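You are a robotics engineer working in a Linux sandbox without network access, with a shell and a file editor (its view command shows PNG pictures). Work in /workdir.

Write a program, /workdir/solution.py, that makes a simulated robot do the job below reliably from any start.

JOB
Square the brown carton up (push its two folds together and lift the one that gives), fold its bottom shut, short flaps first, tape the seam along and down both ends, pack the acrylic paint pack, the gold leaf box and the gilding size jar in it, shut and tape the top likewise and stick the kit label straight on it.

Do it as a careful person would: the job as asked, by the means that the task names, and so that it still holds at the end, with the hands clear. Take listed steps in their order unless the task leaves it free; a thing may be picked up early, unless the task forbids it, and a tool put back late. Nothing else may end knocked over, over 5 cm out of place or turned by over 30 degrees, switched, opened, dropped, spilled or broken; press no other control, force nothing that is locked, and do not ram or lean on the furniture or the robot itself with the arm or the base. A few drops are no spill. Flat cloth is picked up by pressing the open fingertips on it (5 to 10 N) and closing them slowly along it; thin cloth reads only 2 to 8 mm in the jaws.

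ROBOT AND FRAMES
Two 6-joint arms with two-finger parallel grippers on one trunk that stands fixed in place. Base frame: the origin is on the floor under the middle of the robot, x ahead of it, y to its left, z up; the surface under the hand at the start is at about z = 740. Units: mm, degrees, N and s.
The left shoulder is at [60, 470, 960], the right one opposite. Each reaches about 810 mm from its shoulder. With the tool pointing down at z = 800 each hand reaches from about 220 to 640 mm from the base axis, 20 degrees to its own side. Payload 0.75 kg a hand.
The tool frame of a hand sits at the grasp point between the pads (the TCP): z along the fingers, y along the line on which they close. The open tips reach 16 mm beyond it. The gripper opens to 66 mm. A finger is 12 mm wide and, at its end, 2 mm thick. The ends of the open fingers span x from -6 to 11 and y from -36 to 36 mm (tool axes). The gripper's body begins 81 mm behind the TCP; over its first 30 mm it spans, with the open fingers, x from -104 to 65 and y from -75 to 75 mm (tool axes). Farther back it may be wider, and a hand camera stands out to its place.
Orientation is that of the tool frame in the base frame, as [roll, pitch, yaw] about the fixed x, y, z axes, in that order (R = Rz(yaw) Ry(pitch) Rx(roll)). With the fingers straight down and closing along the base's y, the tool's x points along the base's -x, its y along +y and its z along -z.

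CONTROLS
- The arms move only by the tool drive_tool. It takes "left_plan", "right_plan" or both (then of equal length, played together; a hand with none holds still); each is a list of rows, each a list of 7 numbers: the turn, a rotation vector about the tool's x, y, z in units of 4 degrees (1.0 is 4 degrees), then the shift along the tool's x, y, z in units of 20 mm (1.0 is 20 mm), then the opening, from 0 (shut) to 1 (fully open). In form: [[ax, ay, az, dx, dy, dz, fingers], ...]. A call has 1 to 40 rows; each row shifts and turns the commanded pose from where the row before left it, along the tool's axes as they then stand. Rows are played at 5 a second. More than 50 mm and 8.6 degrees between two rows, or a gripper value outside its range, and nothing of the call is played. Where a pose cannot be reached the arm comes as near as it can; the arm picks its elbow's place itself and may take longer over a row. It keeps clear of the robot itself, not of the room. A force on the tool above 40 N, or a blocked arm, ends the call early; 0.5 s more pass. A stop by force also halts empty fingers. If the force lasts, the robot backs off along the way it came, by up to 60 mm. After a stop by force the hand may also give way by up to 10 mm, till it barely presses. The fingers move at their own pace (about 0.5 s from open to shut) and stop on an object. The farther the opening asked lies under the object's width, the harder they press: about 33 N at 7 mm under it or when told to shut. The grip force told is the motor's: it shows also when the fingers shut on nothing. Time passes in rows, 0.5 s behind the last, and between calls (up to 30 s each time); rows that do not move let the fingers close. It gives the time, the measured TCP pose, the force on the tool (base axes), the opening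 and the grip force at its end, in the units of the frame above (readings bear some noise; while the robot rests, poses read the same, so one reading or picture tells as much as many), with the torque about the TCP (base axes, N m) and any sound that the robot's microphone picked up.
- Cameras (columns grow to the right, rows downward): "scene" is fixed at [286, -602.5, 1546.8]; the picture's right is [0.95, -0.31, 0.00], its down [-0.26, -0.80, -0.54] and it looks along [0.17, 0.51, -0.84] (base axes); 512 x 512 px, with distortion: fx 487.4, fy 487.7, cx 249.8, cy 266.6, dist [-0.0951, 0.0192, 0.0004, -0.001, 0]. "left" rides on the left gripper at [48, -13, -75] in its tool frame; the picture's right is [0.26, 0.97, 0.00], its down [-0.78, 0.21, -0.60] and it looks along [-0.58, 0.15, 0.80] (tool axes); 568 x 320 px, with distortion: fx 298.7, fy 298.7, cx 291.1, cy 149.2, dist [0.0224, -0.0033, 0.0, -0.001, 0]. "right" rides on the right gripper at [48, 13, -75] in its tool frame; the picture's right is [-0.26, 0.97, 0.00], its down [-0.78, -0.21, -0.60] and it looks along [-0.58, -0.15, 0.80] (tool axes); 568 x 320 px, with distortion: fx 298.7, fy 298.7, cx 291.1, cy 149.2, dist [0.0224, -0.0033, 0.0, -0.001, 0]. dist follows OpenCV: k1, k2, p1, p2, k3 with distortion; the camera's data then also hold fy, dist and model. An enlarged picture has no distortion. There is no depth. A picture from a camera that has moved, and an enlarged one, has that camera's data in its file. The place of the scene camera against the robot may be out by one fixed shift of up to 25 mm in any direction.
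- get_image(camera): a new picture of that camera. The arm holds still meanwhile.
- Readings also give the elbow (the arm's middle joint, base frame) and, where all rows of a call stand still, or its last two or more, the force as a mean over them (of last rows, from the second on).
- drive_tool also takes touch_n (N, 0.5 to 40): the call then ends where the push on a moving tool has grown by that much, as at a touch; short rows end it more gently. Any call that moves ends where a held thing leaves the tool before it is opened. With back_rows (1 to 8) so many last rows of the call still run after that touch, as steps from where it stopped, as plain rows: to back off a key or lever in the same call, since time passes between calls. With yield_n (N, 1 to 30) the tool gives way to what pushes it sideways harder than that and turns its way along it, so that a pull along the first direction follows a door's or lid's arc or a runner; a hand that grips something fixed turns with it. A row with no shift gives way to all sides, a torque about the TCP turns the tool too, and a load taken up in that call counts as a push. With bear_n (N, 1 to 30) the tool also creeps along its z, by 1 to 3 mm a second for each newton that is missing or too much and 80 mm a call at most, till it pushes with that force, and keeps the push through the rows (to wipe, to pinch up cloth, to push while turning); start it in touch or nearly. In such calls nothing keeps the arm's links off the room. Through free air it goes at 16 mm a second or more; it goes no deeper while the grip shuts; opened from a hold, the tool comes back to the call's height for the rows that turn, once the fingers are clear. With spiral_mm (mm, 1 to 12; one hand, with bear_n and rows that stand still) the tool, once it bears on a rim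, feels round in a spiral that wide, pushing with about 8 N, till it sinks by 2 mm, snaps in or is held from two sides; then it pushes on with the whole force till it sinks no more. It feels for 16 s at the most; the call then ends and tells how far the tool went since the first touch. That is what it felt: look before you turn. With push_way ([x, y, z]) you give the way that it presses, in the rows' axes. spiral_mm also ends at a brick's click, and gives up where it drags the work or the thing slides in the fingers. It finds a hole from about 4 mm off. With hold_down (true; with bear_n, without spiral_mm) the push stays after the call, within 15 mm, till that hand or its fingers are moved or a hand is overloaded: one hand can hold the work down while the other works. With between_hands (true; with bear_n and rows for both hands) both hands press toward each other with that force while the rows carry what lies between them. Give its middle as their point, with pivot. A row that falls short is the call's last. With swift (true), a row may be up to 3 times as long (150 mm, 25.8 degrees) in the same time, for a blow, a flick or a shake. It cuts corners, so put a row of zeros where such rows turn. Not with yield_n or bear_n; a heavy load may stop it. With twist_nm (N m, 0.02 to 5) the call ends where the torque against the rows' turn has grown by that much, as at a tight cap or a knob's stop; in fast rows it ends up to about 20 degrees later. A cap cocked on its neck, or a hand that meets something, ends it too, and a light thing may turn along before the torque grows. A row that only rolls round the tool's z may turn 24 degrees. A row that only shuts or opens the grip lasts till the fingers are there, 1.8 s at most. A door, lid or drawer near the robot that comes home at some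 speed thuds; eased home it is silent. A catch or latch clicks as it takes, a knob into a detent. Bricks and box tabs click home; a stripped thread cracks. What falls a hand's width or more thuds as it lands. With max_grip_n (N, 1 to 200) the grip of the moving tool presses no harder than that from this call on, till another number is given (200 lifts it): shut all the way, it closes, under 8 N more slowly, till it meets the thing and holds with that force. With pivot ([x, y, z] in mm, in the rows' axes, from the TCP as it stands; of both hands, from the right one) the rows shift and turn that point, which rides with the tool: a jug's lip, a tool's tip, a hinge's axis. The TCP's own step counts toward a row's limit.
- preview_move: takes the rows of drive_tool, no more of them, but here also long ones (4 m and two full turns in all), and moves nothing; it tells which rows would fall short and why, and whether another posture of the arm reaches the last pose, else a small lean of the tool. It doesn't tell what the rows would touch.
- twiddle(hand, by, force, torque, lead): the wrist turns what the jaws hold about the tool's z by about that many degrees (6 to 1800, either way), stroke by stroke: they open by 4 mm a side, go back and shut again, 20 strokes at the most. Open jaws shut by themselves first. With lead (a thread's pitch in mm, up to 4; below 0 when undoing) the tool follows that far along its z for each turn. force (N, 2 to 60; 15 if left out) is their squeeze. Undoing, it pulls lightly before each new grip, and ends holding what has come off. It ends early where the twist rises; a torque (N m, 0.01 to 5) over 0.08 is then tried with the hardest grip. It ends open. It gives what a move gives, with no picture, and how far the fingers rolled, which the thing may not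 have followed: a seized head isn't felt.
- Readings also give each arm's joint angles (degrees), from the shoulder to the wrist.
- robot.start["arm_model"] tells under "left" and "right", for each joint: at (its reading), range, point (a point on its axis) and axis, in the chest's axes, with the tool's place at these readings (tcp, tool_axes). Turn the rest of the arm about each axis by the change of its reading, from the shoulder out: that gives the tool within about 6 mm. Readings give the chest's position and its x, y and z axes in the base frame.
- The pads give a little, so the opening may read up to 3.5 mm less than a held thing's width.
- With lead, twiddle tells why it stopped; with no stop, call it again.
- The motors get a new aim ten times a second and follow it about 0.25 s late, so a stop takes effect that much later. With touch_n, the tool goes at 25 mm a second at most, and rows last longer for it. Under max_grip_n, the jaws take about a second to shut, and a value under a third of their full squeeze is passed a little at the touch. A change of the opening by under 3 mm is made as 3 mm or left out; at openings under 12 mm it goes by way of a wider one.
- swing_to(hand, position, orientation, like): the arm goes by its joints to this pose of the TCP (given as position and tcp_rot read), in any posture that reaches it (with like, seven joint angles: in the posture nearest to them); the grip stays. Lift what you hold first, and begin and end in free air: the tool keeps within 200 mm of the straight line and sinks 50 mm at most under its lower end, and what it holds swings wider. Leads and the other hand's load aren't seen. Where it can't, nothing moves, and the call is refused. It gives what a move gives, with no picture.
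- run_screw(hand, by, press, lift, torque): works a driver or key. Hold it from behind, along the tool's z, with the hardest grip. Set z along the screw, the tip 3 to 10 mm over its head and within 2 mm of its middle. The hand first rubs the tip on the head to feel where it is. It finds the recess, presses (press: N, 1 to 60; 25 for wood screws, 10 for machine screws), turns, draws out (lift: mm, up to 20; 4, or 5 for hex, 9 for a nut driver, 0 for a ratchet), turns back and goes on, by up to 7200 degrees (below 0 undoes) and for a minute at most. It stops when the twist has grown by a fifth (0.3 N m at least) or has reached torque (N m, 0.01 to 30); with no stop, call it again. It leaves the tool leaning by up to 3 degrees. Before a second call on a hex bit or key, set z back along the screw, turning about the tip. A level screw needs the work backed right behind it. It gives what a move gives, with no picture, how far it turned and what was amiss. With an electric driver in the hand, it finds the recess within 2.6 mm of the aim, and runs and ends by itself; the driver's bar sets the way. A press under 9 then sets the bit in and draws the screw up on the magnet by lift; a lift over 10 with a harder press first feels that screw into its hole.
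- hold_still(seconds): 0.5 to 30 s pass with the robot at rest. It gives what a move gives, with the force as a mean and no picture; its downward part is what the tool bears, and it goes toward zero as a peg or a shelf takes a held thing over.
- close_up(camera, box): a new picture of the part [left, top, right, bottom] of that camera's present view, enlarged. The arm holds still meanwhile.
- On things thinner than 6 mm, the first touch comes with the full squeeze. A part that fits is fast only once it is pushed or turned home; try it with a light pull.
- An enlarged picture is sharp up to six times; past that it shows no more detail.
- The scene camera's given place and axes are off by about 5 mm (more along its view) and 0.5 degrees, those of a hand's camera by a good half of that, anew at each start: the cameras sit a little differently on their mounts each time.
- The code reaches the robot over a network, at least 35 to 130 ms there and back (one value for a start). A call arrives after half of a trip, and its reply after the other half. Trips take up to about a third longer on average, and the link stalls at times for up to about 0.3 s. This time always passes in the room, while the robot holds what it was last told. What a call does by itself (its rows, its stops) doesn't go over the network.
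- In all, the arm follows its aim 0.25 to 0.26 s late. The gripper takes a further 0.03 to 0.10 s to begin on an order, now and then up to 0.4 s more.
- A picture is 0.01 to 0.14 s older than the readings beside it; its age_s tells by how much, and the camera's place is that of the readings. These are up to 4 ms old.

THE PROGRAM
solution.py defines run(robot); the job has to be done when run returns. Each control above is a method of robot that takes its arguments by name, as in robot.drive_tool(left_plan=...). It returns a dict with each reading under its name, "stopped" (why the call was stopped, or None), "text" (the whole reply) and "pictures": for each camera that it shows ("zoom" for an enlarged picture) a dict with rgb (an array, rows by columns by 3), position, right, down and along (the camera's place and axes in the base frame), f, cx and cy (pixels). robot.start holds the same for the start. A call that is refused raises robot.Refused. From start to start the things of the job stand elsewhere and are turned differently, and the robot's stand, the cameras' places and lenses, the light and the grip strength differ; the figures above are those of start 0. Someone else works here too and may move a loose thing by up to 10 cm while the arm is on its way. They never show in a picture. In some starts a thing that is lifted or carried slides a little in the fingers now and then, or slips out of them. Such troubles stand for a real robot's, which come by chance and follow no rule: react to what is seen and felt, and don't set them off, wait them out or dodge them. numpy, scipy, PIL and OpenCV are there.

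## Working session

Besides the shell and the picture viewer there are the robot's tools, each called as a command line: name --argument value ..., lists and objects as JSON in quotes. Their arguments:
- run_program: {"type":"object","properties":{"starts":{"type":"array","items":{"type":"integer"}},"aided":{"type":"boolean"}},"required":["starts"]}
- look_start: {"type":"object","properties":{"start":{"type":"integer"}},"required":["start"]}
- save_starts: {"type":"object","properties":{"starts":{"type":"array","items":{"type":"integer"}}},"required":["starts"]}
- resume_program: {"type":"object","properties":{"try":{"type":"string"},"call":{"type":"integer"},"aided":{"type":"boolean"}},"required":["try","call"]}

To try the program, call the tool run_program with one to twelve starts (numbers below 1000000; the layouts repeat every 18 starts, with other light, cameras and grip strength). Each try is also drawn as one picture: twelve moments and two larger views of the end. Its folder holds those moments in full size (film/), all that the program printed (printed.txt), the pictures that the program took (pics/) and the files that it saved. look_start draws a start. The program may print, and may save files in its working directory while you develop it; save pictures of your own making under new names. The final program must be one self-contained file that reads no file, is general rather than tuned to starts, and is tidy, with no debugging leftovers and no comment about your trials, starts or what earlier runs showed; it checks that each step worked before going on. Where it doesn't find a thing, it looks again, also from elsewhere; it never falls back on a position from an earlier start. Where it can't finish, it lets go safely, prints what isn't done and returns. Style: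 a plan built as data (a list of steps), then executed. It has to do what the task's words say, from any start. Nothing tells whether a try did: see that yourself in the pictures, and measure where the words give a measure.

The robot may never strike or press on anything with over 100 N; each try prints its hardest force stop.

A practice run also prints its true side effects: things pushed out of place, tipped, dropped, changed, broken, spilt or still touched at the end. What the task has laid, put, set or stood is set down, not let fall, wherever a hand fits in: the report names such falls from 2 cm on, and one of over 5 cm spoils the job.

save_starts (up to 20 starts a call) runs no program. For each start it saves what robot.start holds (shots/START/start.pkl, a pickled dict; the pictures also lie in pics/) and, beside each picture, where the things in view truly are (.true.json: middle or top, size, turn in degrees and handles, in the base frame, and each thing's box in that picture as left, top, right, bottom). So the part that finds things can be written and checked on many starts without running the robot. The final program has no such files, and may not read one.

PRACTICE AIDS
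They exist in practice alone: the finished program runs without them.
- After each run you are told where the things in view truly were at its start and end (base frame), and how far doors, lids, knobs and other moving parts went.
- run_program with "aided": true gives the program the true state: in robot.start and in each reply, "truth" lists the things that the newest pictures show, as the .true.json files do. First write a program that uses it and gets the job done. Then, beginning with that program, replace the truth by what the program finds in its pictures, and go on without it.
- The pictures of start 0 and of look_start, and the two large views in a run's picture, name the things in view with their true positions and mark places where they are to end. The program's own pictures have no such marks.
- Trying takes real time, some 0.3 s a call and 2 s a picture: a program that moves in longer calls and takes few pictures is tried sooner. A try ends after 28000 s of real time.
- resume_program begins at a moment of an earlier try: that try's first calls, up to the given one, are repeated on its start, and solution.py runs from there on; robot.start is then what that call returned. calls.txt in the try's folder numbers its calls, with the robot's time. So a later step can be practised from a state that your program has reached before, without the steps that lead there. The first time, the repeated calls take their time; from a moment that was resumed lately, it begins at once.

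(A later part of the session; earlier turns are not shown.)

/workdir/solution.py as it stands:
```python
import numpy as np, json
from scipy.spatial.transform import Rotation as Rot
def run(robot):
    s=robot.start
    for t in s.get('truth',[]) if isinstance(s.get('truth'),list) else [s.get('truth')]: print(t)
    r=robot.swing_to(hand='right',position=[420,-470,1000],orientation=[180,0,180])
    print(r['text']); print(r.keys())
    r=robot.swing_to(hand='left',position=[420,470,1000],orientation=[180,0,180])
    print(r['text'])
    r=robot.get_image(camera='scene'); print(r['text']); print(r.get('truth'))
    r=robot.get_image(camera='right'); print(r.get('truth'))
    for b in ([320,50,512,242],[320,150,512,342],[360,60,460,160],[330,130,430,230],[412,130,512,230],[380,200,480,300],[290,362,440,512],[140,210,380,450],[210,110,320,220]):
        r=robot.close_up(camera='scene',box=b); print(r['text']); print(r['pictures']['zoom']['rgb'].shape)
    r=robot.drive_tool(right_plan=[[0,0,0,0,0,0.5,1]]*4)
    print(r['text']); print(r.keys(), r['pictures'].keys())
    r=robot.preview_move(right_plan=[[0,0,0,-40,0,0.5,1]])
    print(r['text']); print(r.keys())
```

```bash
cd /workdir; ls -R runs/003_start0; cat runs/003_start0/calls.txt; head -c 6000 runs/003_start0/printed.txt
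```

```text
runs/003_start0:
calls.txt
film
film.png
pics
printed.txt
solution.py

runs/003_start0/film:
00_0s.png
01_0s.png
02_0s.png
03_4s.png
04_4s.png
05_4s.png
06_4s.png
07_4s.png
08_4s.png
09_6s.png
10_6s.png
11_6s.png

runs/003_start0/pics:
000_left.json
000_left.png
000_right.json
000_right.png
000_scene.json
000_scene.png
003_scene.json
003_scene.png
004_right.json
004_right.png
005_zoom.json
005_zoom.png
006_zoom.json
006_zoom.png
007_zoom.json
007_zoom.png
008_zoom.json
008_zoom.png
009_zoom.json
009_zoom.png
010_zoom.json
010_zoom.png
011_zoom.json
011_zoom.png
012_zoom.json
012_zoom.png
013_zoom.json
013_zoom.png
1 1.7 s swing_to
2 3.5 s swing_to
3 3.6 s get_image
4 3.7 s get_image
5 3.9 s close_up
6 4.0 s close_up
7 4.0 s close_up
8 4.1 s close_up
9 4.1 s close_up
10 4.2 s close_up
11 4.3 s close_up
12 4.3 s close_up
13 4.4 s close_up
14 5.8 s drive_tool
15 5.8 s preview_move
{'name': 'brown carton', 'centre': [408.0, -153.0, 742.0], 'size': [210.0, 101.0, 4.0], 'yaw': -72.0, 'tilt': 0, 'foot_top_z': [740.0, 743.0]}
{'name': 'acrylic paint pack', 'centre': [326.0, 235.0, 754.0], 'size': [110.0, 52.0, 28.0], 'yaw': -7.0, 'tilt': 0, 'foot_top_z': [740.0, 768.0]}
{'name': 'brown carton inside', 'top': [366.0, -167.0, 818.0], 'size': [198.0, 138.0], 'yaw': -72.0}
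{'name': 'gold leaf box', 'centre': [314.0, 110.0, 756.0], 'size': [85.0, 50.0, 32.0], 'yaw': 82.0, 'tilt': 0, 'foot_top_z': [740.0, 772.0]}
{'name': 'gilding size jar', 'centre': [406.0, 82.0, 760.0], 'size': [48.0, 48.0, 41.0], 'yaw': -163.0, 'tilt': 0, 'foot_top_z': [740.0, 781.0]}
{'name': 'kit label', 'centre': [539.0, 114.0, 815.0], 'size': [76.0, 114.0, 0.0], 'yaw': -102.0, 'tilt': 0, 'foot_top_z': [814.0, 816.0]}
{'name': 'label feeder', 'centre': [564.0, 108.0, 777.0], 'size': [120.0, 118.0, 75.0], 'yaw': -102.0, 'tilt': 0, 'foot_top_z': [740.0, 815.0]}
{'name': 'brown carton left bottom flap', 'centre': [318.0, -151.0, 748.0], 'handles': [[297.0, -183.0, 749.0]], 'moves': 'turns', 'axis': [0.31, -0.95, 0.03], 'pivot': [355.0, -139.0, 748.0], 'now': 0.0, 'shut_open': [90.0, 0.0]}
{'name': 'brown carton front bottom flap', 'centre': [324.0, -181.0, 742.0], 'handles': [[285.0, -158.0, 742.0]], 'moves': 'turns', 'axis': [-0.31, 0.95, 0.0], 'pivot': [360.0, -169.0, 742.0], 'now': 0.0, 'shut_open': [90.0, 0.0]}
{'name': 'brown carton left wall', 'centre': [399.0, -124.0, 748.0], 'moves': 'turns', 'axis': [-0.95, -0.31, 0.0], 'pivot': [422.0, -196.0, 749.0], 'now': 2.0, 'shut_open': [90.0, 0.0]}
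{'name': 'brown carton left top flap', 'centre': [480.0, -98.0, 748.0], 'handles': [[508.0, -89.0, 748.0]], 'moves': 'turns', 'axis': [-0.31, 0.95, -0.03], 'pivot': [444.0, -110.0, 748.0], 'now': 0.0, 'shut_open': [90.0, 0.0]}
{'name': 'brown carton back bottom flap', 'centre': [370.0, -323.0, 751.0], 'handles': [[353.0, -365.0, 751.0]], 'moves': 'turns', 'axis': [0.31, -0.95, 0.0], 'pivot': [407.0, -311.0, 751.0], 'now': 0.0, 'shut_open': [90.0, 0.0]}
{'name': 'brown carton back wall', 'centre': [455.0, -296.0, 751.0], 'moves': 'turns', 'axis': [-0.95, -0.31, 0.0], 'pivot': [487.0, -395.0, 749.0], 'now': 178.0, 'shut_open': [90.0, 0.0]}
{'name': 'brown carton front top flap', 'centre': [493.0, -126.0, 742.0], 'handles': [[521.0, -116.0, 742.0]], 'moves': 'turns', 'axis': [0.31, -0.95, 0.0], 'pivot': [457.0, -137.0, 742.0], 'now': 0.0, 'shut_open': [90.0, 0.0]}
{'name': 'brown carton right bottom flap', 'centre': [383.0, -351.0, 744.0], 'handles': [[348.0, -337.0, 744.0]], 'moves': 'turns', 'axis': [-0.31, 0.95, -0.03], 'pivot': [420.0, -339.0, 744.0], 'now': -0.0, 'shut_open': [90.0, 0.0]}
{'name': 'brown carton right wall', 'centre': [464.0, -324.0, 744.0], 'moves': 'turns', 'axis': [-0.95, -0.31, 0.0], 'pivot': [441.0, -253.0, 743.0], 'now': 2.0, 'shut_open': [90.0, 0.0]}
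time: 1.7
left_position: [342.1, 87.0, 997.5]
left_tcp_rot: [179.0, -0.9, 179.8]
left_force: [0.2, -1.0, 0.5]
left_wrist_torque: [0.04, -0.06, 0.02]
left_gripper_width: 66.1
left_grip_force: 0.0
left_joint angles: [53.6, 24.9, 0.0, 67.0, 0.2, 89.5, 53.3]
left_elbow: [167.0, 325.0, 1207.1]
right_position: [420.5, -468.5, 991.8]
right_tcp_rot: [-180.0, -1.5, 180.0]
right_force: [8.4, 2.2, 2.8]
right_wrist_torque: [0.08, 0.09, -0.12]
right_gripper_width: 66.1
right_grip_force: 0.1
right_joint angles: [0.2, 2.6, 0.0, 100.0, 0.1, 78.9, 0.2]
right_elbow: [133.0, -470.0, 1256.8]
chest position: [-0.2, -0.1, 960.0]
chest axes: [[1.0, 0.0, 0.0], [0.0, 1.0, 0.0], [0.0, 0.0, 1.0]]
dict_keys(['stopped', 'text', 'time', 'left_position', 'left_tcp_rot', 'left_force', 'left_wrist_torque', 'left_gripper_width', 'left_grip_force', 'left_joint angles', 'left_elbow', 'right_position', 'right_tcp_rot', 'right_force', 'right_wrist_torque', 'right_gripper_width', 'right_grip_force', 'right_joint angles', 'right_elbow', 'chest position', 'chest axes', 'truth', 'pictures'])
time: 3.5
left_position: [420.4, 468.4, 991.2]
left_tcp_rot: [180.0, -1.5, 180.0]
left_force: [9.7, -0.6, 2.7]
left_wrist_torque: [-0.02, 0.1, 0.08]
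left_gripper_width: 66.1
left_grip_force: 0.1
left_joint angles: [0.3, 2.6, 0.0, 100.2, 0.0, 78.8, 0.2]
left_elbow: [133.1, 469.9, 1257.0]
right_position: [420.0, -468.5, 991.5]
right_tcp_rot: [-180.0, -1.5, 180.0]
right_force: [8.1, 0.6, 1.3]
right_wrist_torque: [0.05, 0.06, -0.1]
right_gripper_width: 66.1
right_grip_force: 0.1
right_joint angles: [0.2, 2.5, 0.0, 100.2, 0.1, 78.9, 0.1]
right_elbow: [133.0, -470.0, 1256.8]
chest position: [-0.2, -0.1, 960.0]
chest axes: [[1.0, 0.0001, 0.0], [-0.0001, 1.0, 0.0], [0.0, 0.0, 1.0]]
taken
[{'name': 'brown carton', 'centre': [408.0, -153.0, 742.0], 'size': [210.0, 101.0, 4.0], 'yaw': -72.0, 'tilt': 0, 'foot_top_z': [740.0, 743.0]}, {'name': 'acrylic paint pack', 'centre': [326.0, 235.0, 754.0], 'size': [110.0, 52.0, 28.0], 'yaw': -7.0, 'tilt': 0, 'foot_top_z': [740.0, 768.0]}, {'name': 'brown carton inside', 'top': [366.0, -167.0, 818.0], 'size': [198.0, 138.0], 'yaw': -72.0}, {'name': 'gold leaf box', 'centre': [314.0, 110.0, 756.0], 'size': [85.0, 50.0, 32.0], 'yaw': 82.0, 'tilt': 0, 'foot_top_z': [740.0, 772.0]}, {'name': 'gilding size jar', 'centre': [406.0, 82.0, 760.0], 'size': [48.0, 48.0, 41.0], 'yaw': -163.0, 'tilt': 0, 'foot_top_z': [740.0, 781.0]}, {'name': 'kit label', 'centre': [539.0, 114.0, 815.0], 'size': [76.0, 114.0, 0.0], 'yaw': -102.0, 'tilt': 0, 'foot_top_z': [814.0, 816.0]}, {'name': 'red tape gun', 'centre': [461.0, -554.0, 769.0], 'size': [307.0, 125.0, 58.0], 'yaw': 35.0, 'tilt': 0, 'foot_top_z': [740.0, 798.0], 'handles': [[394.0, -623.0, 769.0]]}, {'name': 'brown carton right bottom flap', 'centre': [383.0, -351.0, 744.0], 'handles': [[348.0, -337.0, 744.0]], 'moves': 'turns', 'axis': [-0.31, 0.95, -0.03], 'pivot': [420.0, -339.0, 744.0], 'now': -0.0, 'shut_open': [90.0, 0.0]}, {'name': 'brown carton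 back bottom flap', 'centre': [370.0, -323.0, 751.0], 'handles': [[353.0, -365
```

View /workdir/runs/003_start0/film.png

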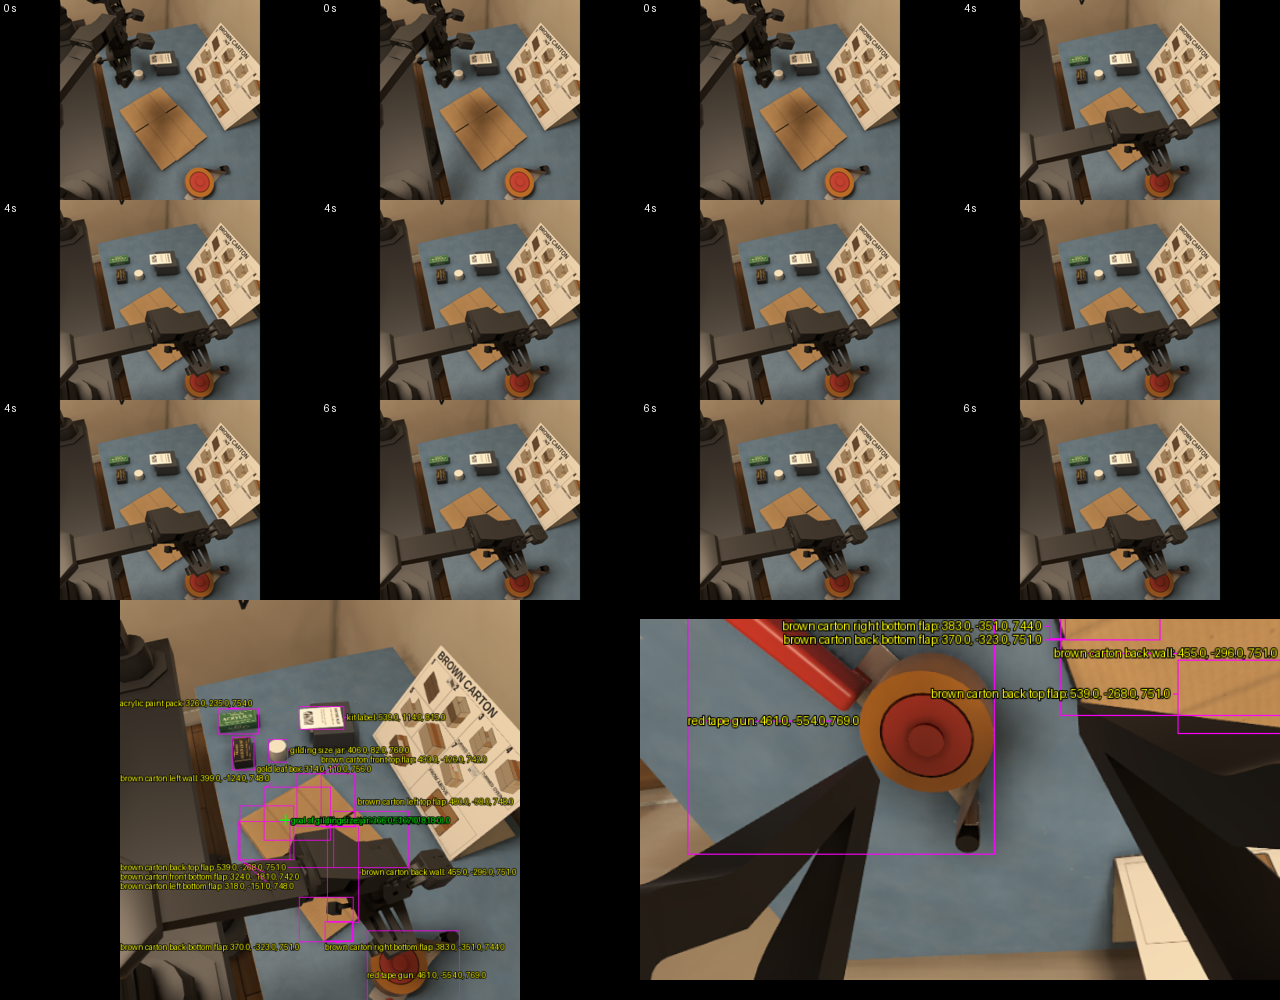

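```bash
cd /workdir; python3 - <<'E'
import cv2,numpy as np
a=[cv2.imread(f'runs/003_start0/pics/{i:03d}_zoom.png') for i in range(5,14)]
cv2.imwrite('v/z.png',np.vstack([np.hstack(a[3*r:3*r+3]) for r in range(3)]))
E
```

```text
(no output)
```

View /workdir/v/z.png

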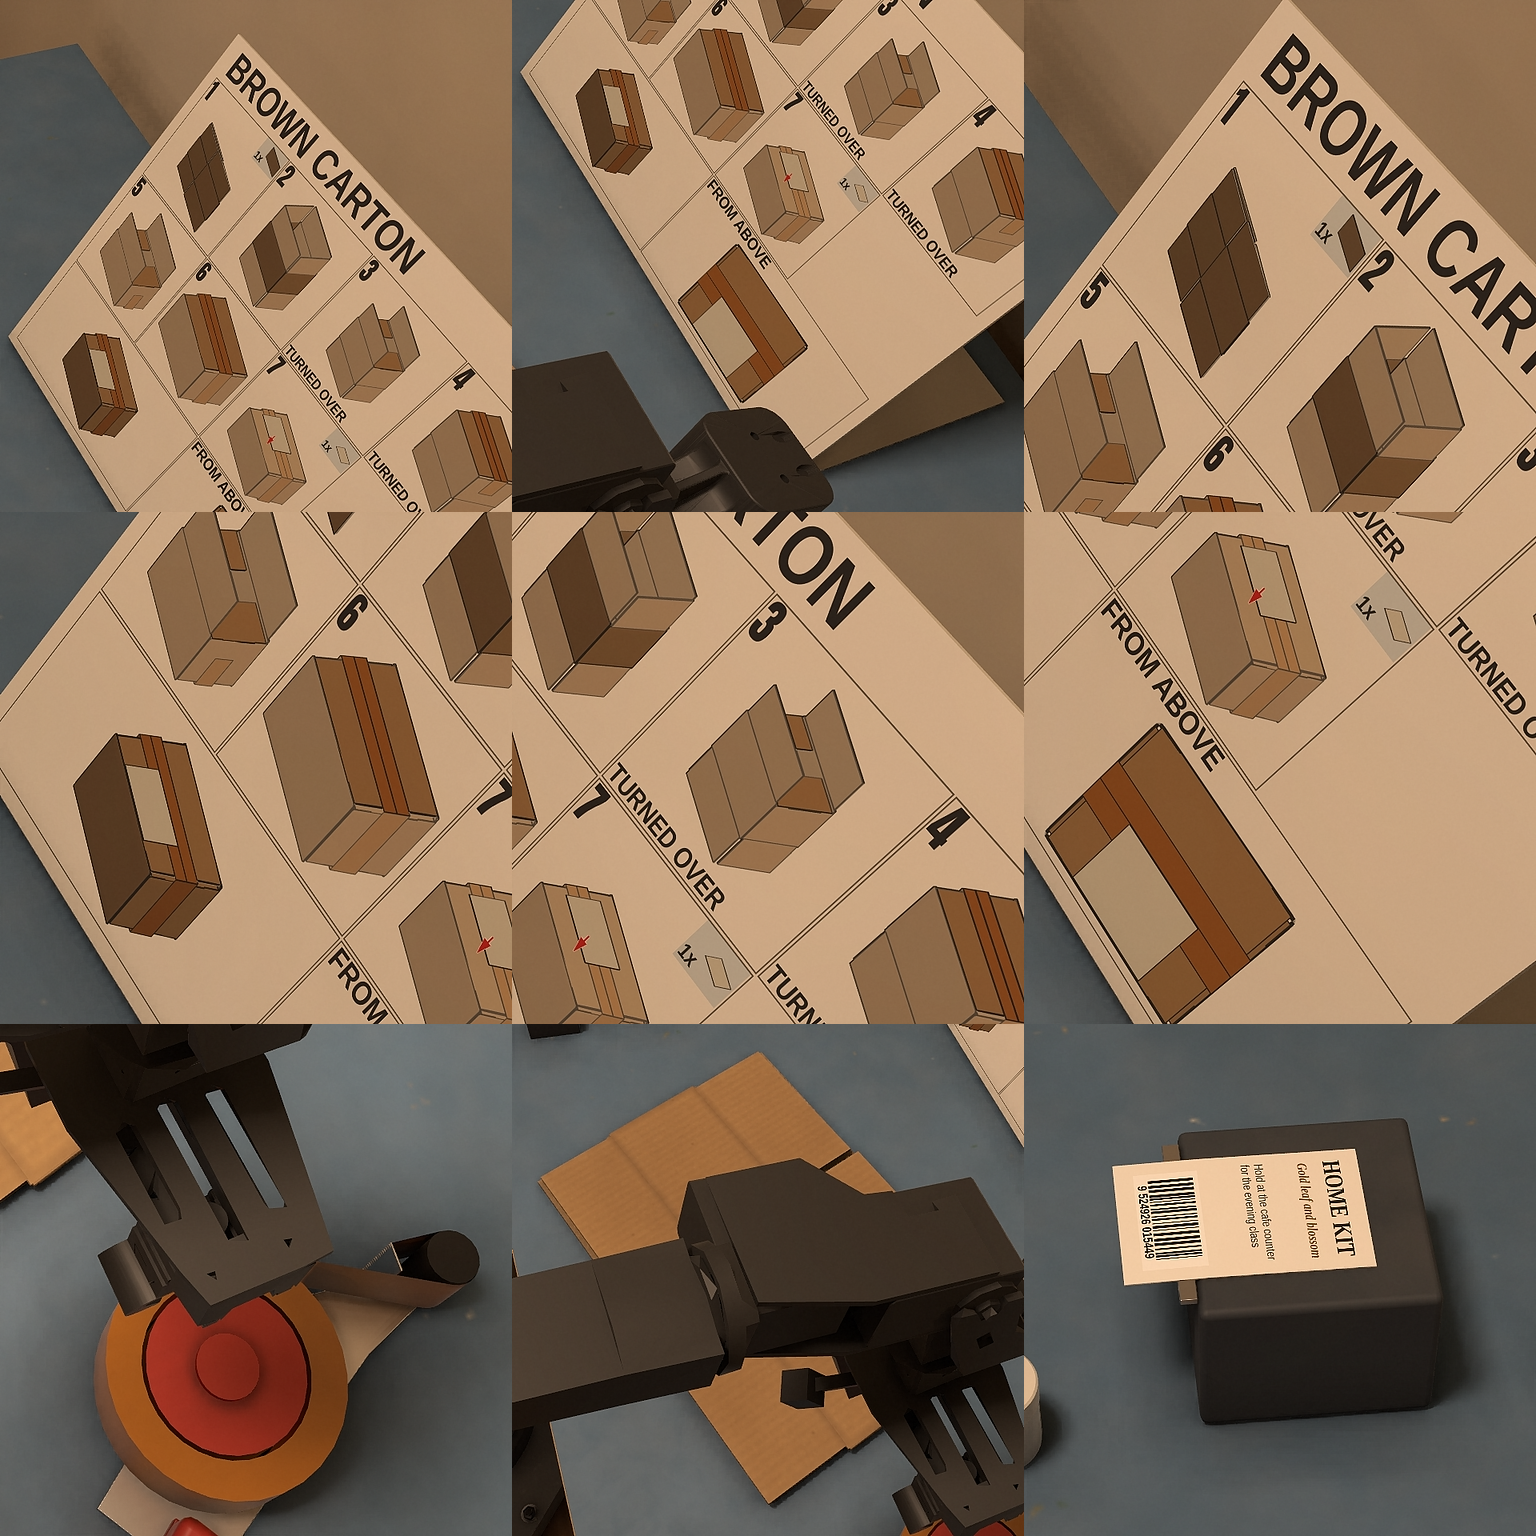

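```bash
cd /workdir; pip list 2>/dev/null | head -50; which gcc g++ cc; python3 --version
mkdir -p dev; cat > dev/lib0.py <<'E'
import numpy as np, json, pickle, math
import cv2
from scipy.spatial.transform import Rotation as Rot
np.set_printoptions(precision=1,suppress=True,linewidth=200)
A=lambda *a: np.array(a,float)
def unit(v): v=np.asarray(v,float); return v/np.linalg.norm(v)
def rpy(r): return Rot.from_euler('xyz',r,degrees=True).as_matrix()
def to_rpy(R): return Rot.from_matrix(R).as_euler('xyz',degrees=True)
def turn(axis,deg): return Rot.from_rotvec(unit(axis)*np.radians(deg)).as_matrix()
def rv(R): return np.degrees(Rot.from_matrix(R).as_rotvec())
X,Y,Z=np.eye(3)
DOWN=np.diag([-1.,1,-1])
def frame(z,y):
    z=unit(z); y=unit(np.asarray(y,float)-z*np.dot(y,z)); return np.column_stack([np.cross(y,z),y,z])
def down(yaw): return turn(Z,yaw)@DOWN
class Bot:
    def __init__(s,robot):
        s.r=robot; s.last=robot.start; s.log=[]
        s.cmd={h:s.pose(h) for h in('left','right')}
        s.g={h:min(1,s.last[h+'_gripper_width']/66) for h in('left','right')}
        s.truth={}
    def pose(s,h): return A(*s.last[h+'_position']),rpy(s.last[h+'_tcp_rot'])
    def took(s,r):
        if 'left_position' in r: s.last=r
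        for t in r.get('truth') or []: s.truth[t['name']]=t
        return r
    def swing(s,h,p,R,**k):
        r=s.took(s.r.swing_to(hand=h,position=[float(x) for x in p],orientation=[float(x) for x in to_rpy(R)],**k))
        s.cmd[h]=(A(*p),R); return r
    def rows(s,h,poses):
        p,R=s.cmd[h]; out=[]
        for q,Q,g in poses:
            out.append([float(x) for x in [*(rv(R.T@Q)/4),*(R.T@(q-p)/20),g]]); p,R=q,Q
        return out
    def line(s,h,p=None,R=None,g=None,step=30,deg=7,n=None,start=None):
        p0,R0=start or s.cmd[h]; p=p0 if p is None else A(*p); R=R0 if R is None else R; g=s.g[h] if g is None else g
        w=rv(R0.T@R)
        n=n or max(1,math.ceil(np.linalg.norm(p-p0)/step),math.ceil(np.linalg.norm(w)/deg))
        return [(p0+(p-p0)*i/n,R0@Rot.from_rotvec(np.radians(w)*i/n).as_matrix(),g) for i in range(1,n+1)]
    def play(s,paths,**k):
        n=max(len(v) for v in paths.values())
        paths={h:v+[v[-1]]*(n-len(v)) for h,v in paths.items()}
        for i in range(0,n,40):
            r=s.took(s.r.drive_tool(**{h+'_plan':s.rows(h,v[i:i+40]) for h,v in paths.items()},**k))
            for h,v in paths.items():
                e=v[i:i+40][-1]; s.cmd[h]=e[:2]; s.g[h]=e[2]
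            if r['stopped']:
                print('STOP',r['stopped'])
                for h in paths: s.cmd[h]=s.pose(h)
                break
        return r
    def move(s,h,p=None,R=None,g=None,step=30,deg=7,n=None,**k):
        return s.play({h:s.line(h,p,R,g,step,deg,n)},**k)
    def show(s,h,tag=''):
        p,R=s.pose(h); q,Q=s.cmd[h]
        print(tag,h,'t',s.last['time'],'p',p,'err',p-q,'rerr',rv(R@Q.T),'F',s.last[h+'_force'],'T',s.last[h+'_wrist_torque'],'w',s.last[h+'_gripper_width'],'q',s.last[h+'_joint angles'])
    def pic(s,c): return s.took(s.r.get_image(camera=c))['pictures'][c]
    def zoom(s,c,box): return s.took(s.r.close_up(camera=c,box=[float(x) for x in box]))['pictures']['zoom']
CAM_P={'left':A(48,-13,-75),'right':A(48,13,-75)}
CAM_R={'left':np.column_stack([unit([.26,.97,0]),unit([-.78,.21,-.6]),unit([-.58,.15,.8])]),'right':np.column_stack([unit([-.26,.97,0]),unit([-.78,-.21,-.6]),unit([-.58,-.15,.8])])}
def project(pic,P):
    P=np.asarray(P,float); d=(P-pic['position'])@np.column_stack([pic['right'],pic['down'],pic['along']])
    x,y=d[...,0]/d[...,2],d[...,1]/d[...,2]
    k=pic.get('dist')
    if k is not None:
        r2=x*x+y*y; s=1+k[0]*r2+k[1]*r2*r2+k[4]*r2**3
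        x,y=x*s+2*k[2]*x*y+k[3]*(r2+2*x*x),y*s+k[2]*(r2+2*y*y)+2*k[3]*x*y
    return np.stack([pic['f']*x+pic['cx'],pic.get('fy',pic['f'])*y+pic['cy']],-1)
E
cat > dev/kin.py <<'E'
import pickle,numpy as np
s=pickle.load(open('/workdir/shots/0/start.pkl','rb'))
from scipy.spatial.transform import Rotation as Rot
np.set_printoptions(precision=3,suppress=True,linewidth=200)
for h in('left','right'):
    m=s['arm_model'][h]
    P=np.array(m['point']);Ax=np.array(m['axis']);tcp=np.array(m['tcp']);T=np.array(m['tool_axes']).T
    for j in range(7):
        if j==2: continue
        R=Rot.from_rotvec(Ax[j]/np.linalg.norm(Ax[j])*np.radians(-m['at'][j])).as_matrix()
        c=P[j].copy()
        P[j+1:]=(P[j+1:]-c)@R.T+c; Ax[j+1:]=Ax[j+1:]@R.T; tcp=R@(tcp-c)+c; T=R@T
    print(h);print(np.hstack([P,Ax]));print(tcp);print(T)
E
python3 dev/kin.py
```

```text
Python 3.13.15
left
[[ 60.    470.    -48.1     0.      0.     -1.   ]
 [ 60.    470.      0.     -0.      1.      0.   ]
 [ 60.    470.      0.      0.      0.      0.   ]
 [119.555 470.014 300.062  -0.      1.     -0.   ]
 [119.625 470.009 500.04    0.      0.     -1.   ]
 [119.611 469.966 599.998  -0.      1.      0.   ]
 [119.607 470.018 704.727   0.      0.     -1.   ]]
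[119.497 469.937 799.751]
[[ 1.     0.001 -0.001]
 [-0.001  1.    -0.   ]
 [ 0.001 -0.     1.   ]]
right
[[  60.    -470.     -48.       0.       0.       1.   ]
 [  60.    -470.       0.       0.       1.       0.   ]
 [  60.    -470.       0.       0.       0.       0.   ]
 [ 119.522 -469.969  300.02     0.       1.      -0.   ]
 [ 119.586 -470.029  500.02     0.      -0.       1.   ]
 [ 119.568 -470.058  600.023    0.       1.       0.   ]
 [ 119.527 -470.074  704.743    0.      -0.       1.   ]]
[ 119.448 -470.076  799.761]
[[ 1.    -0.001 -0.001]
 [ 0.001  1.    -0.   ]
 [ 0.001  0.     1.   ]]which: no gcc in (/usr/local/sbin:/usr/local/bin:/usr/sbin:/usr/bin:/sbin:/bin)
which: no g++ in (/usr/local/sbin:/usr/local/bin:/usr/sbin:/usr/bin:/sbin:/bin)
which: no cc in (/usr/local/sbin:/usr/local/bin:/usr/sbin:/usr/bin:/sbin:/bin)
```

```bash
cd /workdir; cat >> dev/lib0.py <<'E'
SH={'left':A(60,470,960),'right':A(60,-470,960)}
SG={'left':-1,'right':1}
def Ry(d): c,s=math.cos(math.radians(d)),math.sin(math.radians(d)); return np.array([[c,0,s],[0,1,0],[-s,0,c]])
def Rz(d): c,s=math.cos(math.radians(d)),math.sin(math.radians(d)); return np.array([[c,-s,0],[s,c,0],[0,0,1]])
def Rx(d): c,s=math.cos(math.radians(d)),math.sin(math.radians(d)); return np.array([[1,0,0],[0,c,-s],[0,s,c]])
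LO=A(-175,-104,2,-175,-105,-175); HI=A(175,70,178,175,126,175)
def fk(h,q,full=False):
    if len(q)==7: q=np.delete(q,2)
    s=SG[h]; R=Rz(s*q[0])@Ry(q[1]); e=SH[h]+R@A(59.55,0,300); R=R@Ry(q[2]); w=e+R@A(0,0,300)
    R=R@Rz(s*q[3])@Ry(q[4])@Rz(s*q[5]); p=w+R@A(0,0,199.8)
    return (p,R,e,w) if full else (p,R)
def ik(h,p,R,flip=False):
    s=SG[h]; d=A(*p)-R[:,2]*199.8-SH[h]; az=math.degrees(math.atan2(d[1],d[0])); r=math.hypot(d[0],d[1]); D=np.linalg.norm(d)
    a=math.hypot(59.55,300); off=math.degrees(math.atan2(59.55,300))
    c=(D*D-a*a-9e4)/(600*a)
    if abs(c)>1: return None
    el=math.degrees(math.acos(c)); b=math.degrees(math.acos((a*a+D*D-9e4)/(2*a*D)))
    q2=math.degrees(math.atan2(r,d[2]))-b-off; q3=el+off
    M=(Rz(az)@Ry(q2+q3)).T@R
    q5=math.degrees(math.acos(np.clip(M[2,2],-1,1))); q4=math.degrees(math.atan2(M[1,2],M[0,2])); q6=math.degrees(math.atan2(M[2,1],-M[2,0]))
    if flip: q5=-q5; q4=(q4+360)%360-180; q6=(q6+360)%360-180
    return A(s*az,q2,q3,s*q4,q5,s*q6)
def okq(q,m=0): return q is not None and np.all(q>LO+m) and np.all(q<HI-m)
def cam_pose(h,C,T,up,lift=0):
    """tool pose with the camera at C, T seen `lift` degrees above the picture's middle"""
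    a=unit(A(*T)-A(*C)); r=unit(np.cross(a,up)); d=np.cross(a,r)
    Rc=np.column_stack([r,d,a])@Rx(-lift)
    U,_,Vt=np.linalg.svd(CAM_R[h]); R=Rc@(U@Vt).T
    return A(*C)-R@CAM_P[h],R
E
cat > dev/t.py <<'E'
exec(open('/workdir/dev/lib0.py').read())
s=pickle.load(open('/workdir/shots/0/start.pkl','rb'))
for h in SH:
    print(fk(h,A(*s[h+'_joint angles']))[0],s[h+'_position'],ik(h,s[h+'_position'],rpy(s[h+'_tcp_rot'])),s[h+'_joint angles'])
    p=s['pictures'][h]; R=rpy(s[h+'_tcp_rot'])
    print(np.round(R.T@(p['position']-s[h+'_position']),2).tolist(), np.round(R.T@np.column_stack([p['right'],p['down'],p['along']]),4).T.tolist())
for i in range(1,6):
    s=pickle.load(open(f'/workdir/shots/{i}/start.pkl','rb'))
    for h in SH:
        p=s['pictures'][h]; R=rpy(s[h+'_tcp_rot'])
        print(i,h,np.round(R.T@(p['position']-s[h+'_position']),2).tolist(), np.round(R.T@np.column_stack([p['right'],p['down'],p['along']]),3).T.tolist(),p['f'],p['cx'],p['cy'],p['dist'].tolist())
G=A(432,-470,769)
for C,T,up in [((432,-470,1080),G,-X),((560,-470,950),(560,-470,769),-X),((540,-600,900),(540,-470,769),Z),((540,-330,900),(540,-470,769),Z),((700,-470,900),(540,-470,769),Z),((540,-600,900),(540,-470,769),-Z),((540,-330,900),(540,-470,769),-Z),((700,-470,900),(540,-470,769),-Z)]:
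    p,R=cam_pose('right',C,T,up,10); print(p,R[:,2],ik('right',p,R))
E
python3 dev/t.py
```

```text
[342.   87.5 997.4] [342.4, 87.5, 997.5] [53.6 24.9 67.  -0.  89.5 53.4] [53.6, 24.9, 0.0, 67.0, 0.0, 89.5, 53.3]
[48.09, -12.14, -74.48] [[0.2566, 0.9665, 0.0017], [-0.7755, 0.207, -0.5964], [-0.5767, 0.1517, 0.8027]]
[ 307.3 -174.2 1063.7] [307.4, -174.5, 1063.7] [49.9  5.8 82.1  0.2 93.2 49.6] [50.0, 5.8, 0.0, 82.1, 0.2, 93.2, 49.6]
[47.99, 13.24, -74.02] [[-0.255, 0.967, 0.0015], [-0.7754, -0.2034, -0.5978], [-0.5777, -0.1536, 0.8016]]
1 left [47.53, -12.79, -74.67] [[0.256, 0.967, -0.002], [-0.776, 0.204, -0.597], [-0.577, 0.154, 0.802]] 298.7 291.1 149.2 [0.0224, -0.0033, 0.0, -0.001, 0.0]
1 right [47.89, 12.75, -73.72] [[-0.255, 0.967, 0.0], [-0.776, -0.205, -0.597], [-0.577, -0.153, 0.803]] 298.7 291.1 149.2 [0.0224, -0.0033, 0.0, -0.001, 0.0]
2 left [47.52, -12.67, -74.98] [[0.256, 0.967, 0.001], [-0.775, 0.206, -0.597], [-0.578, 0.153, 0.802]] 298.7 291.1 149.2 [0.0224, -0.0033, 0.0, -0.001, 0.0]
2 right [47.83, 12.74, -73.77] [[-0.257, 0.966, 0.0], [-0.775, -0.206, -0.597], [-0.577, -0.154, 0.802]] 298.7 291.1 149.2 [0.0224, -0.0033, 0.0, -0.001, 0.0]
3 left [49.23, -12.54, -74.64] [[0.257, 0.967, 0.001], [-0.776, 0.207, -0.596], [-0.577, 0.152, 0.803]] 298.7 291.1 149.2 [0.0224, -0.0033, 0.0, -0.001, 0.0]
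3 right [48.6, 13.08, -73.73] [[-0.256, 0.967, 0.002], [-0.776, -0.205, -0.597], [-0.577, -0.154, 0.802]] 298.7 291.1 149.2 [0.0224, -0.0033, 0.0, -0.001, 0.0]
4 left [48.67, -13.21, -74.9] [[0.257, 0.966, -0.0], [-0.776, 0.207, -0.596], [-0.576, 0.153, 0.803]] 298.7 291.1 149.2 [0.0224, -0.0033, 0.0, -0.001, 0.0]
4 right [48.42, 12.98, -73.73] [[-0.255, 0.967, -0.0], [-0.777, -0.205, -0.595], [-0.576, -0.152, 0.803]] 298.7 291.1 149.2 [0.0224, -0.0033, 0.0, -0.001, 0.0]
5 left [49.02, -12.81, -74.83] [[0.256, 0.967, 0.001], [-0.776, 0.206, -0.597], [-0.577, 0.152, 0.802]] 298.7 291.1 149.2 [0.0224, -0.0033, 0.0, -0.001, 0.0]
5 right [48.47, 12.82, -73.56] [[-0.255, 0.967, 0.0], [-0.776, -0.205, -0.596], [-0.576, -0.153, 0.803]] 298.7 291.1 149.2 [0.0224, -0.0033, 0.0, -0.001, 0.0]
[ 442.7 -470.4  990.7] [-0.4 -0.  -0.9] [  0.   23.8  74.2  -0.1 108.8 -15. ]
[ 570.7 -470.4  860.7] [-0.4 -0.  -0.9] [  0.   70.1  13.7  -0.2 123.  -15. ]
[ 539.6 -544.7  829. ] [-0.   0.9 -0.3] [-28.8  61.7  59.9  58.4 103.   35. ]
[ 540.4 -387.9  831.1] [ 0.  -1.  -0.3] [ 29.7  63.4  57.5 -59.8 105.2 -65.6]
[ 637.6 -470.4  835.1] [-1.  -0.  -0.2] None
[ 540.4 -529.5  844.1] [ 0.   0.3 -1. ] [ -14.2   36.3   79.8   18.8   69.3 -126.6]
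[ 539.6 -402.6  846.8] [-0.  -0.3 -0.9] [ 15.9  37.1  78.4 -20.4  71.5  98.7]
[ 624.1 -469.6  851.7] [-0.4  0.  -0.9] None
```

```bash
cd /workdir; cat > dev/mk.sh <<'E'
#!/bin/bash
cd /workdir/dev; cat "$@" > /workdir/solution.py
E
chmod +x dev/mk.sh
cat > dev/e1.py <<'E'
def run(robot):
    b=Bot(robot)
    b.swing('left',(400,350,1050),DOWN)
    G=A(432,-470,769)
    for C,T,up in [((432,-470,1080),G,-X),((530,-470,960),(550,-470,769),-X),((540,-600,915),(550,-450,769),Z),((540,-310,915),(550,-450,769),Z),((430,-340,925),(560,-460,769),Z),((430,-600,925),(560,-460,769),Z),((380,-470,1000),(360,-470,769),-X)]:
        p,R=cam_pose('right',C,T,up,10)
        q=ik('right',p,R)
        if not okq(q): print('no',C,q); continue
        p0,R0=b.cmd['right']
        b.move('right',p=A(p0[0],p0[1],max(p0[2],950)))
        b.swing('right',A(p[0],p[1],max(p[2],950)),R)
        b.move('right',p=p); b.show('right')
        pic=b.pic('right'); u,v=project(pic,T)
        b.zoom('right',[u-110,v-70,u+110,v+70])
    print(b.truth['red tape gun'])
    b.move('right',p=A(300,-470,1000),R=DOWN)
    b.swing('right',(250,-650,1000),down(-30))
    pic=b.pic('scene'); u,v=project(pic,G)
    b.zoom('scene',[u-70,v-50,u+70,v+50])
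    u,v=project(pic,(540,-470,769))
    b.zoom('scene',[u-40,v-40,u+40,v+40])
    u,v=project(pic,(400,-180,745))
    b.zoom('scene',[u-100,v-100,u+100,v+100])
    u,v=project(pic,(320,-25,745))
    b.zoom('scene',[u-45,v-45,u+45,v+45])
E
dev/mk.sh lib0.py e1.py
cat > dev/sheet.py <<'E'
#!/usr/bin/env python3
"""sheet.py out cols cellw files... : contact sheet"""
import sys,cv2,numpy as np,os
out,cols,w=sys.argv[1],int(sys.argv[2]),int(sys.argv[3]); fs=sys.argv[4:]
ims=[]
for f in fs:
    im=cv2.imread(f); s=w/im.shape[1]; im=cv2.resize(im,None,fx=s,fy=s,interpolation=cv2.INTER_AREA if s<1 else cv2.INTER_CUBIC)
    cv2.putText(im,os.path.basename(f)[:-4],(4,14),0,0.5,(0,255,255),1); ims.append(im)
rows=[]
for i in range(0,len(ims),cols):
    r=ims[i:i+cols]; h=max(x.shape[0] for x in r); c=np.zeros((h,w*cols,3),np.uint8)
    for j,x in enumerate(r): c[:x.shape[0],j*w:j*w+min(w,x.shape[1])]=x[:,:w]
    rows.append(c)
cv2.imwrite('/workdir/v/'+out+'.jpg',np.vstack(rows),[1,90])
E
chmod +x dev/sheet.py
```

```text
(no output)
```

run_program --starts '[3]' --aided true

```text
start 3: the program ran to its end; ended at 40 s after 43 calls; force stops 0; side effects: none; picture: runs/004_start3/film.png
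truly, at the start (base frame, mm): brown carton middle [368.0, -118.0, 742.0], turned -62.0 degrees; acrylic paint pack middle [390.0, 236.0, 754.0], turned -79.0 degrees; brown carton inside top [329.0, -139.0, 818.0], turned -62.0 degrees; gold leaf box middle [362.0, 87.0, 756.0], turned -61.0 degrees; gilding size jar middle [454.0, 45.0, 760.0], turned 97.0 degrees; kit label middle [533.0, 109.0, 815.0], turned -88.0 degrees; brown carton left wall middle [354.0, -92.0, 748.0], turned to 2.0 degrees (shut 90.0, open 0.0); brown carton left bottom flap middle [279.0, -132.0, 748.0], turned to 0.0 degrees (shut 90.0, open 0.0); brown carton front bottom flap middle [290.0, -160.0, 742.0], turned to 0.0 degrees (shut 90.0, open 0.0); brown carton left top flap middle [428.0, -51.0, 748.0], turned to 0.0 degrees (shut 90.0, open 0.0); brown carton front top flap middle [446.0, -76.0, 742.0], turned to 0.0 degrees (shut 90.0, open 0.0); brown carton back wall middle [439.0, -250.0, 751.0], turned to 178.0 degrees (shut 90.0, open 0.0); brown carton back bottom flap middle [361.0, -292.0, 751.0], turned to 0.0 degrees (shut 90.0, open 0.0); brown carton back top flap middle [517.0, -208.0, 751.0], turned to 0.0 degrees (shut 90.0, open 0.0); label feeder middle [559.0, 110.0, 777.0], turned -88.0 degrees; red tape gun middle [432.0, -470.0, 769.0], turned -12.0 degrees
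truly, at the end (base frame, mm): brown carton middle [368.0, -118.0, 742.0], turned -62.0 degrees; acrylic paint pack middle [390.0, 236.0, 754.0], turned -79.0 degrees; brown carton inside top [329.0, -139.0, 818.0], turned -62.0 degrees; gold leaf box middle [362.0, 87.0, 756.0], turned -61.0 degrees; gilding size jar middle [454.0, 45.0, 760.0], turned 97.0 degrees; kit label middle [533.0, 109.0, 815.0], turned -88.0 degrees; red tape gun middle [432.0, -470.0, 769.0], turned -12.0 degrees; label feeder middle [559.0, 110.0, 777.0], turned -88.0 degrees; brown carton back bottom flap middle [361.0, -292.0, 751.0], turned to 0.0 degrees (shut 90.0, open 0.0)
truly, parts that move: brown carton left wall turns from 90 (shut) to 0 (open) degrees: 2 at the start, 2 to 2 on the way, 2 at the end; brown carton left bottom flap turns from 90 (shut) to 0 (open) degrees: 0 at the start, 0 to 0 on the way, 0 at the end; brown carton front bottom flap turns from 90 (shut) to 0 (open) degrees: 0 at the start, 0 to 0 on the way, 0 at the end; brown carton left top flap turns from 90 (shut) to 0 (open) degrees: 0 at the start, 0 to 0 on the way, 0 at the end; brown carton front top flap turns from 90 (shut) to 0 (open) degrees: 0 at the start, 0 to 0 on the way, 0 at the end; brown carton back wall turns from 90 (shut) to 0 (open) degrees: 178 at the start, 178 to 178 on the way, 178 at the end; brown carton back bottom flap turns from 90 (shut) to 0 (open) degrees: 0 at the start, 0 to 0 on the way, 0 at the end; brown carton back top flap turns from 90 (shut) to 0 (open) degrees: 0 at the start, 0 to 0 on the way, 0 at the end
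 right t 5.0 p [ 439.7 -469.7  983.9] err [-3.   0.7 -6.8] rerr [-0.3  1.3 -0.2] F [-10.6, 0.6, -3.1] T [-0.12, -0.15, -0.12] w 66.1 q [0.2, 24.2, 0.0, 75.2, -0.2, 108.6, -14.6]
 right t 8.6 p [ 549.7 -469.4  868.3] err [-0.3  1.  -4. ] rerr [-0.2  0.7  0.1] F [1.7, -0.1, 2.5] T [0.02, 0.11, -0.07] w 66.1 q [0.2, 49.8, 0.0, 50.5, -0.2, 101.2, -14.9]
 right t 13.4 p [ 539.7 -540.5  838.2] err [-3.7  3.  -6.9] rerr [0.4 1.5 0.3] F [-10.6, 5.5, 3.9] T [0.15, 0.12, 0.04] w 66.1 q [-29.0, 59.1, 0.0, 64.6, 60.9, 100.8, 36.2]
 right t 19.5 p [ 540.8 -367.5  836.6] err [-3.4 -3.5 -6.6] rerr [-0.6  1.7 -0.3] F [-10.6, -7.1, 4.8] T [-0.16, 0.14, -0.02] w 66.1 q [31.8, 61.6, 0.0, 58.2, -58.8, 103.3, -68.5]
 right t 24.5 p [ 470.2 -385.6  853.4] err [-4.1 -5.2 -4.5] rerr [-0.6  1.  -0.5] F [-4.5, -3.4, 4.2] T [-0.11, 0.05, -0.05] w 66.1 q [38.8, 33.9, 0.0, 120.6, -90.5, 73.1, -42.6]
 right t 31.4 p [ 468.  -549.1  854.9] err [-4.2  4.9 -5.3] rerr [0.7 1.  0.4] F [-5.2, 3.4, 4.4] T [0.19, 0.02, 0.15] w 66.1 q [-38.9, 35.9, 0.0, 117.9, 87.1, 77.3, 13.2]
 right t 36.1 p [ 381.5 -471.3  908.4] err [-1.5 -0.9 -1.7] rerr [-0.2  0.2 -0.9] F [1.9, 0.0, 2.9] T [0.05, 0.07, -0.13] w 66.1 q [-0.3, 20.9, 0.0, 97.2, 0.0, 93.9, -14.4]
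{'name': 'red tape gun', 'centre': [432.0, -470.0, 769.0], 'size': [307.0, 125.0, 58.0], 'yaw': -12.0, 'tilt': 0, 'foot_top_z': [740.0, 798.0], 'handles': [[336.0, -468.0, 769.0]]}
```

```bash
cd /workdir; ls runs/004_start3/pics/*.png | xargs -n1 basename | tr '\n' ' '; dev/sheet.py a 3 568 $(ls runs/004_start3/pics/*.png | grep -v 000_)
```

```text
000_left.png 000_right.png 000_scene.png 005_right.png 007_zoom.png 011_right.png 012_zoom.png 017_right.png 018_zoom.png 023_right.png 024_zoom.png 029_right.png 030_zoom.png 035_right.png 036_zoom.png 041_right.png 042_zoom.png 045_scene.png 046_zoom.png 047_zoom.png 048_zoom.png 049_zoom.png 
```

View /workdir/v/a.jpg

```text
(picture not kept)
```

```bash
cd /workdir; cat >> dev/lib0.py <<'E'
def ray(pic,uv):
    uv=np.asarray(uv,float); x=(uv[...,0]-pic['cx'])/pic['f']; y=(uv[...,1]-pic['cy'])/pic.get('fy',pic['f'])
    k=pic.get('dist')
    if k is not None:
        x0,y0=x,y
        for _ in range(8):
            r2=x*x+y*y; s=1+k[0]*r2+k[1]*r2*r2+k[4]*r2**3
            x,y=(x0-2*k[2]*x*y-k[3]*(r2+2*x*x))/s,(y0-k[2]*(r2+2*y*y)-2*k[3]*x*y)/s
    return np.multiply.outer(x,pic['right'])+np.multiply.outer(y,pic['down'])+pic['along']
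def onz(pic,uv,z):
    d=ray(pic,uv); return pic['position']+d*((z-pic['position'][2])/d[...,2])[...,None]
def load(f):
    f=f[:-4] if f.endswith('.png') else f
    p={k:(np.array(v,float) if isinstance(v,list) else v) for k,v in json.load(open(f+'.json')).items()}
    p['rgb']=cv2.imread(f+'.png')[...,::-1].copy(); return p
E
cat > dev/t.py <<'E'
exec(open('/workdir/dev/lib0.py').read())
p=load('/workdir/runs/004_start3/pics/005_right')
k=568/485.3
print(onz(p,A(182,195)*k,794),onz(p,A(253,118)*k,798),onz(p,A(243,60)*k,785))
E
python3 dev/t.py
cat > dev/e1.py <<'E'
def run(robot):
    b=Bot(robot)
    b.swing('left',(250,650,1050),DOWN)
    T=A(555,-535,785)
    for C,T,up in [((450,-490,1150),A(450,-490,769),-X),((545,-535,970),T,-X),((530,-680,915),T,Z),((560,-420,935),T,Z),((640,-480,940),T,A(-1,1,0))]:
        p,R=cam_pose('right',C,T,up,0)
        q=ik('right',p,R)
        if not okq(q): print('no',C,q); continue
        p0,R0=b.cmd['right']
        b.move('right',p=A(p0[0],p0[1],max(p0[2],950)))
        b.swing('right',A(p[0],p[1],max(p[2],950)),R)
        b.move('right',p=p); b.show('right')
        pic=b.pic('right'); u,v=project(pic,T)
        w=140 if C[2]>1100 else 90
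        b.zoom('right',[u-w,v-w,u+w,v+w])
E
dev/mk.sh lib0.py e1.py
```

```text
[ 550.9 -547.5  794. ] [ 461.6 -466.4  798. ] [ 399.4 -477.3  785. ]
```

run_program --starts '[3]'

```text
start 3: the program ran to its end; ended at 14 s after 11 calls; force stops 0; side effects: none; picture: runs/005_start3/film.png
truly, at the start (base frame, mm): brown carton middle [368.0, -118.0, 742.0], turned -62.0 degrees; acrylic paint pack middle [390.0, 236.0, 754.0], turned -79.0 degrees; brown carton inside top [329.0, -139.0, 818.0], turned -62.0 degrees; gold leaf box middle [362.0, 87.0, 756.0], turned -61.0 degrees; gilding size jar middle [454.0, 45.0, 760.0], turned 97.0 degrees; kit label middle [533.0, 109.0, 815.0], turned -88.0 degrees; brown carton left wall middle [354.0, -92.0, 748.0], turned to 2.0 degrees (shut 90.0, open 0.0); brown carton left bottom flap middle [279.0, -132.0, 748.0], turned to 0.0 degrees (shut 90.0, open 0.0); brown carton front bottom flap middle [290.0, -160.0, 742.0], turned to 0.0 degrees (shut 90.0, open 0.0); brown carton left top flap middle [428.0, -51.0, 748.0], turned to 0.0 degrees (shut 90.0, open 0.0); brown carton front top flap middle [446.0, -76.0, 742.0], turned to 0.0 degrees (shut 90.0, open 0.0); brown carton back wall middle [439.0, -250.0, 751.0], turned to 178.0 degrees (shut 90.0, open 0.0); brown carton back bottom flap middle [361.0, -292.0, 751.0], turned to 0.0 degrees (shut 90.0, open 0.0); brown carton back top flap middle [517.0, -208.0, 751.0], turned to 0.0 degrees (shut 90.0, open 0.0); label feeder middle [559.0, 110.0, 777.0], turned -88.0 degrees; red tape gun middle [432.0, -470.0, 769.0], turned -12.0 degrees
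truly, at the end (base frame, mm): brown carton middle [368.0, -118.0, 742.0], turned -62.0 degrees; acrylic paint pack middle [390.0, 236.0, 754.0], turned -79.0 degrees; brown carton inside top [329.0, -139.0, 818.0], turned -62.0 degrees; gold leaf box middle [362.0, 87.0, 756.0], turned -61.0 degrees; gilding size jar middle [454.0, 45.0, 760.0], turned 97.0 degrees; kit label middle [533.0, 109.0, 815.0], turned -88.0 degrees; red tape gun middle [432.0, -470.0, 769.0], turned -12.0 degrees; brown carton back wall middle [439.0, -250.0, 751.0], turned to 178.0 degrees (shut 90.0, open 0.0); brown carton back bottom flap middle [361.0, -292.0, 751.0], turned to 0.0 degrees (shut 90.0, open 0.0); brown carton back top flap middle [517.0, -208.0, 751.0], turned to 0.0 degrees (shut 90.0, open 0.0); leaflet middle [768.0, -245.0, 873.0], turned -101.0 degrees; brown carton front bottom flap middle [290.0, -160.0, 742.0], turned to 0.0 degrees (shut 90.0, open 0.0); brown carton front top flap middle [446.0, -76.0, 742.0], turned to 0.0 degrees (shut 90.0, open 0.0); brown carton left wall middle [354.0, -92.0, 748.0], turned to 2.0 degrees (shut 90.0, open 0.0)
truly, parts that move: brown carton left wall turns from 90 (shut) to 0 (open) degrees: 2 at the start, 2 to 2 on the way, 2 at the end; brown carton left bottom flap turns from 90 (shut) to 0 (open) degrees: 0 at the start, 0 to 0 on the way, 0 at the end; brown carton front bottom flap turns from 90 (shut) to 0 (open) degrees: 0 at the start, 0 to 0 on the way, 0 at the end; brown carton left top flap turns from 90 (shut) to 0 (open) degrees: 0 at the start, 0 to 0 on the way, 0 at the end; brown carton front top flap turns from 90 (shut) to 0 (open) degrees: 0 at the start, 0 to 0 on the way, 0 at the end; brown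 carton back wall turns from 90 (shut) to 0 (open) degrees: 178 at the start, 178 to 178 on the way, 178 at the end; brown carton back bottom flap turns from 90 (shut) to 0 (open) degrees: 0 at the start, 0 to 0 on the way, 0 at the end; brown carton back top flap turns from 90 (shut) to 0 (open) degrees: 0 at the start, 0 to 0 on the way, 0 at the end
no (450, -490, 1150) [ -2.3  31.3  51.9  -2.  133.4 -18.2]
no (545, -535, 970) [ -6.2  68.   16.4  -4.6 129.  -23. ]
 right t 7.5 p [ 538.8 -608.   852.3] err [-2.8  2.3 -6.9] rerr [ 0.7  1.6 -0.1] F [-11.0, 8.5, 4.7] T [0.15, 0.06, 0.03] w 66.1 q [-36.9, 67.2, 0.0, 53.7, 71.4, 110.8, 41.4]
 right t 13.8 p [ 554.4 -480.4  859.4] err [-3.4 -1.8 -7.3] rerr [-0.4  1.7  0.1] F [-11.6, -4.7, 3.2] T [-0.12, 0.14, -0.01] w 66.1 q [19.9, 56.6, 0.0, 66.2, -64.6, 99.7, -68.6]
no (640, -480, 940) None
```

```bash
cd /workdir; dev/sheet.py a 2 568 $(ls runs/005_start3/pics/*.png | grep -v 000_)
```

```text
(no output)
```

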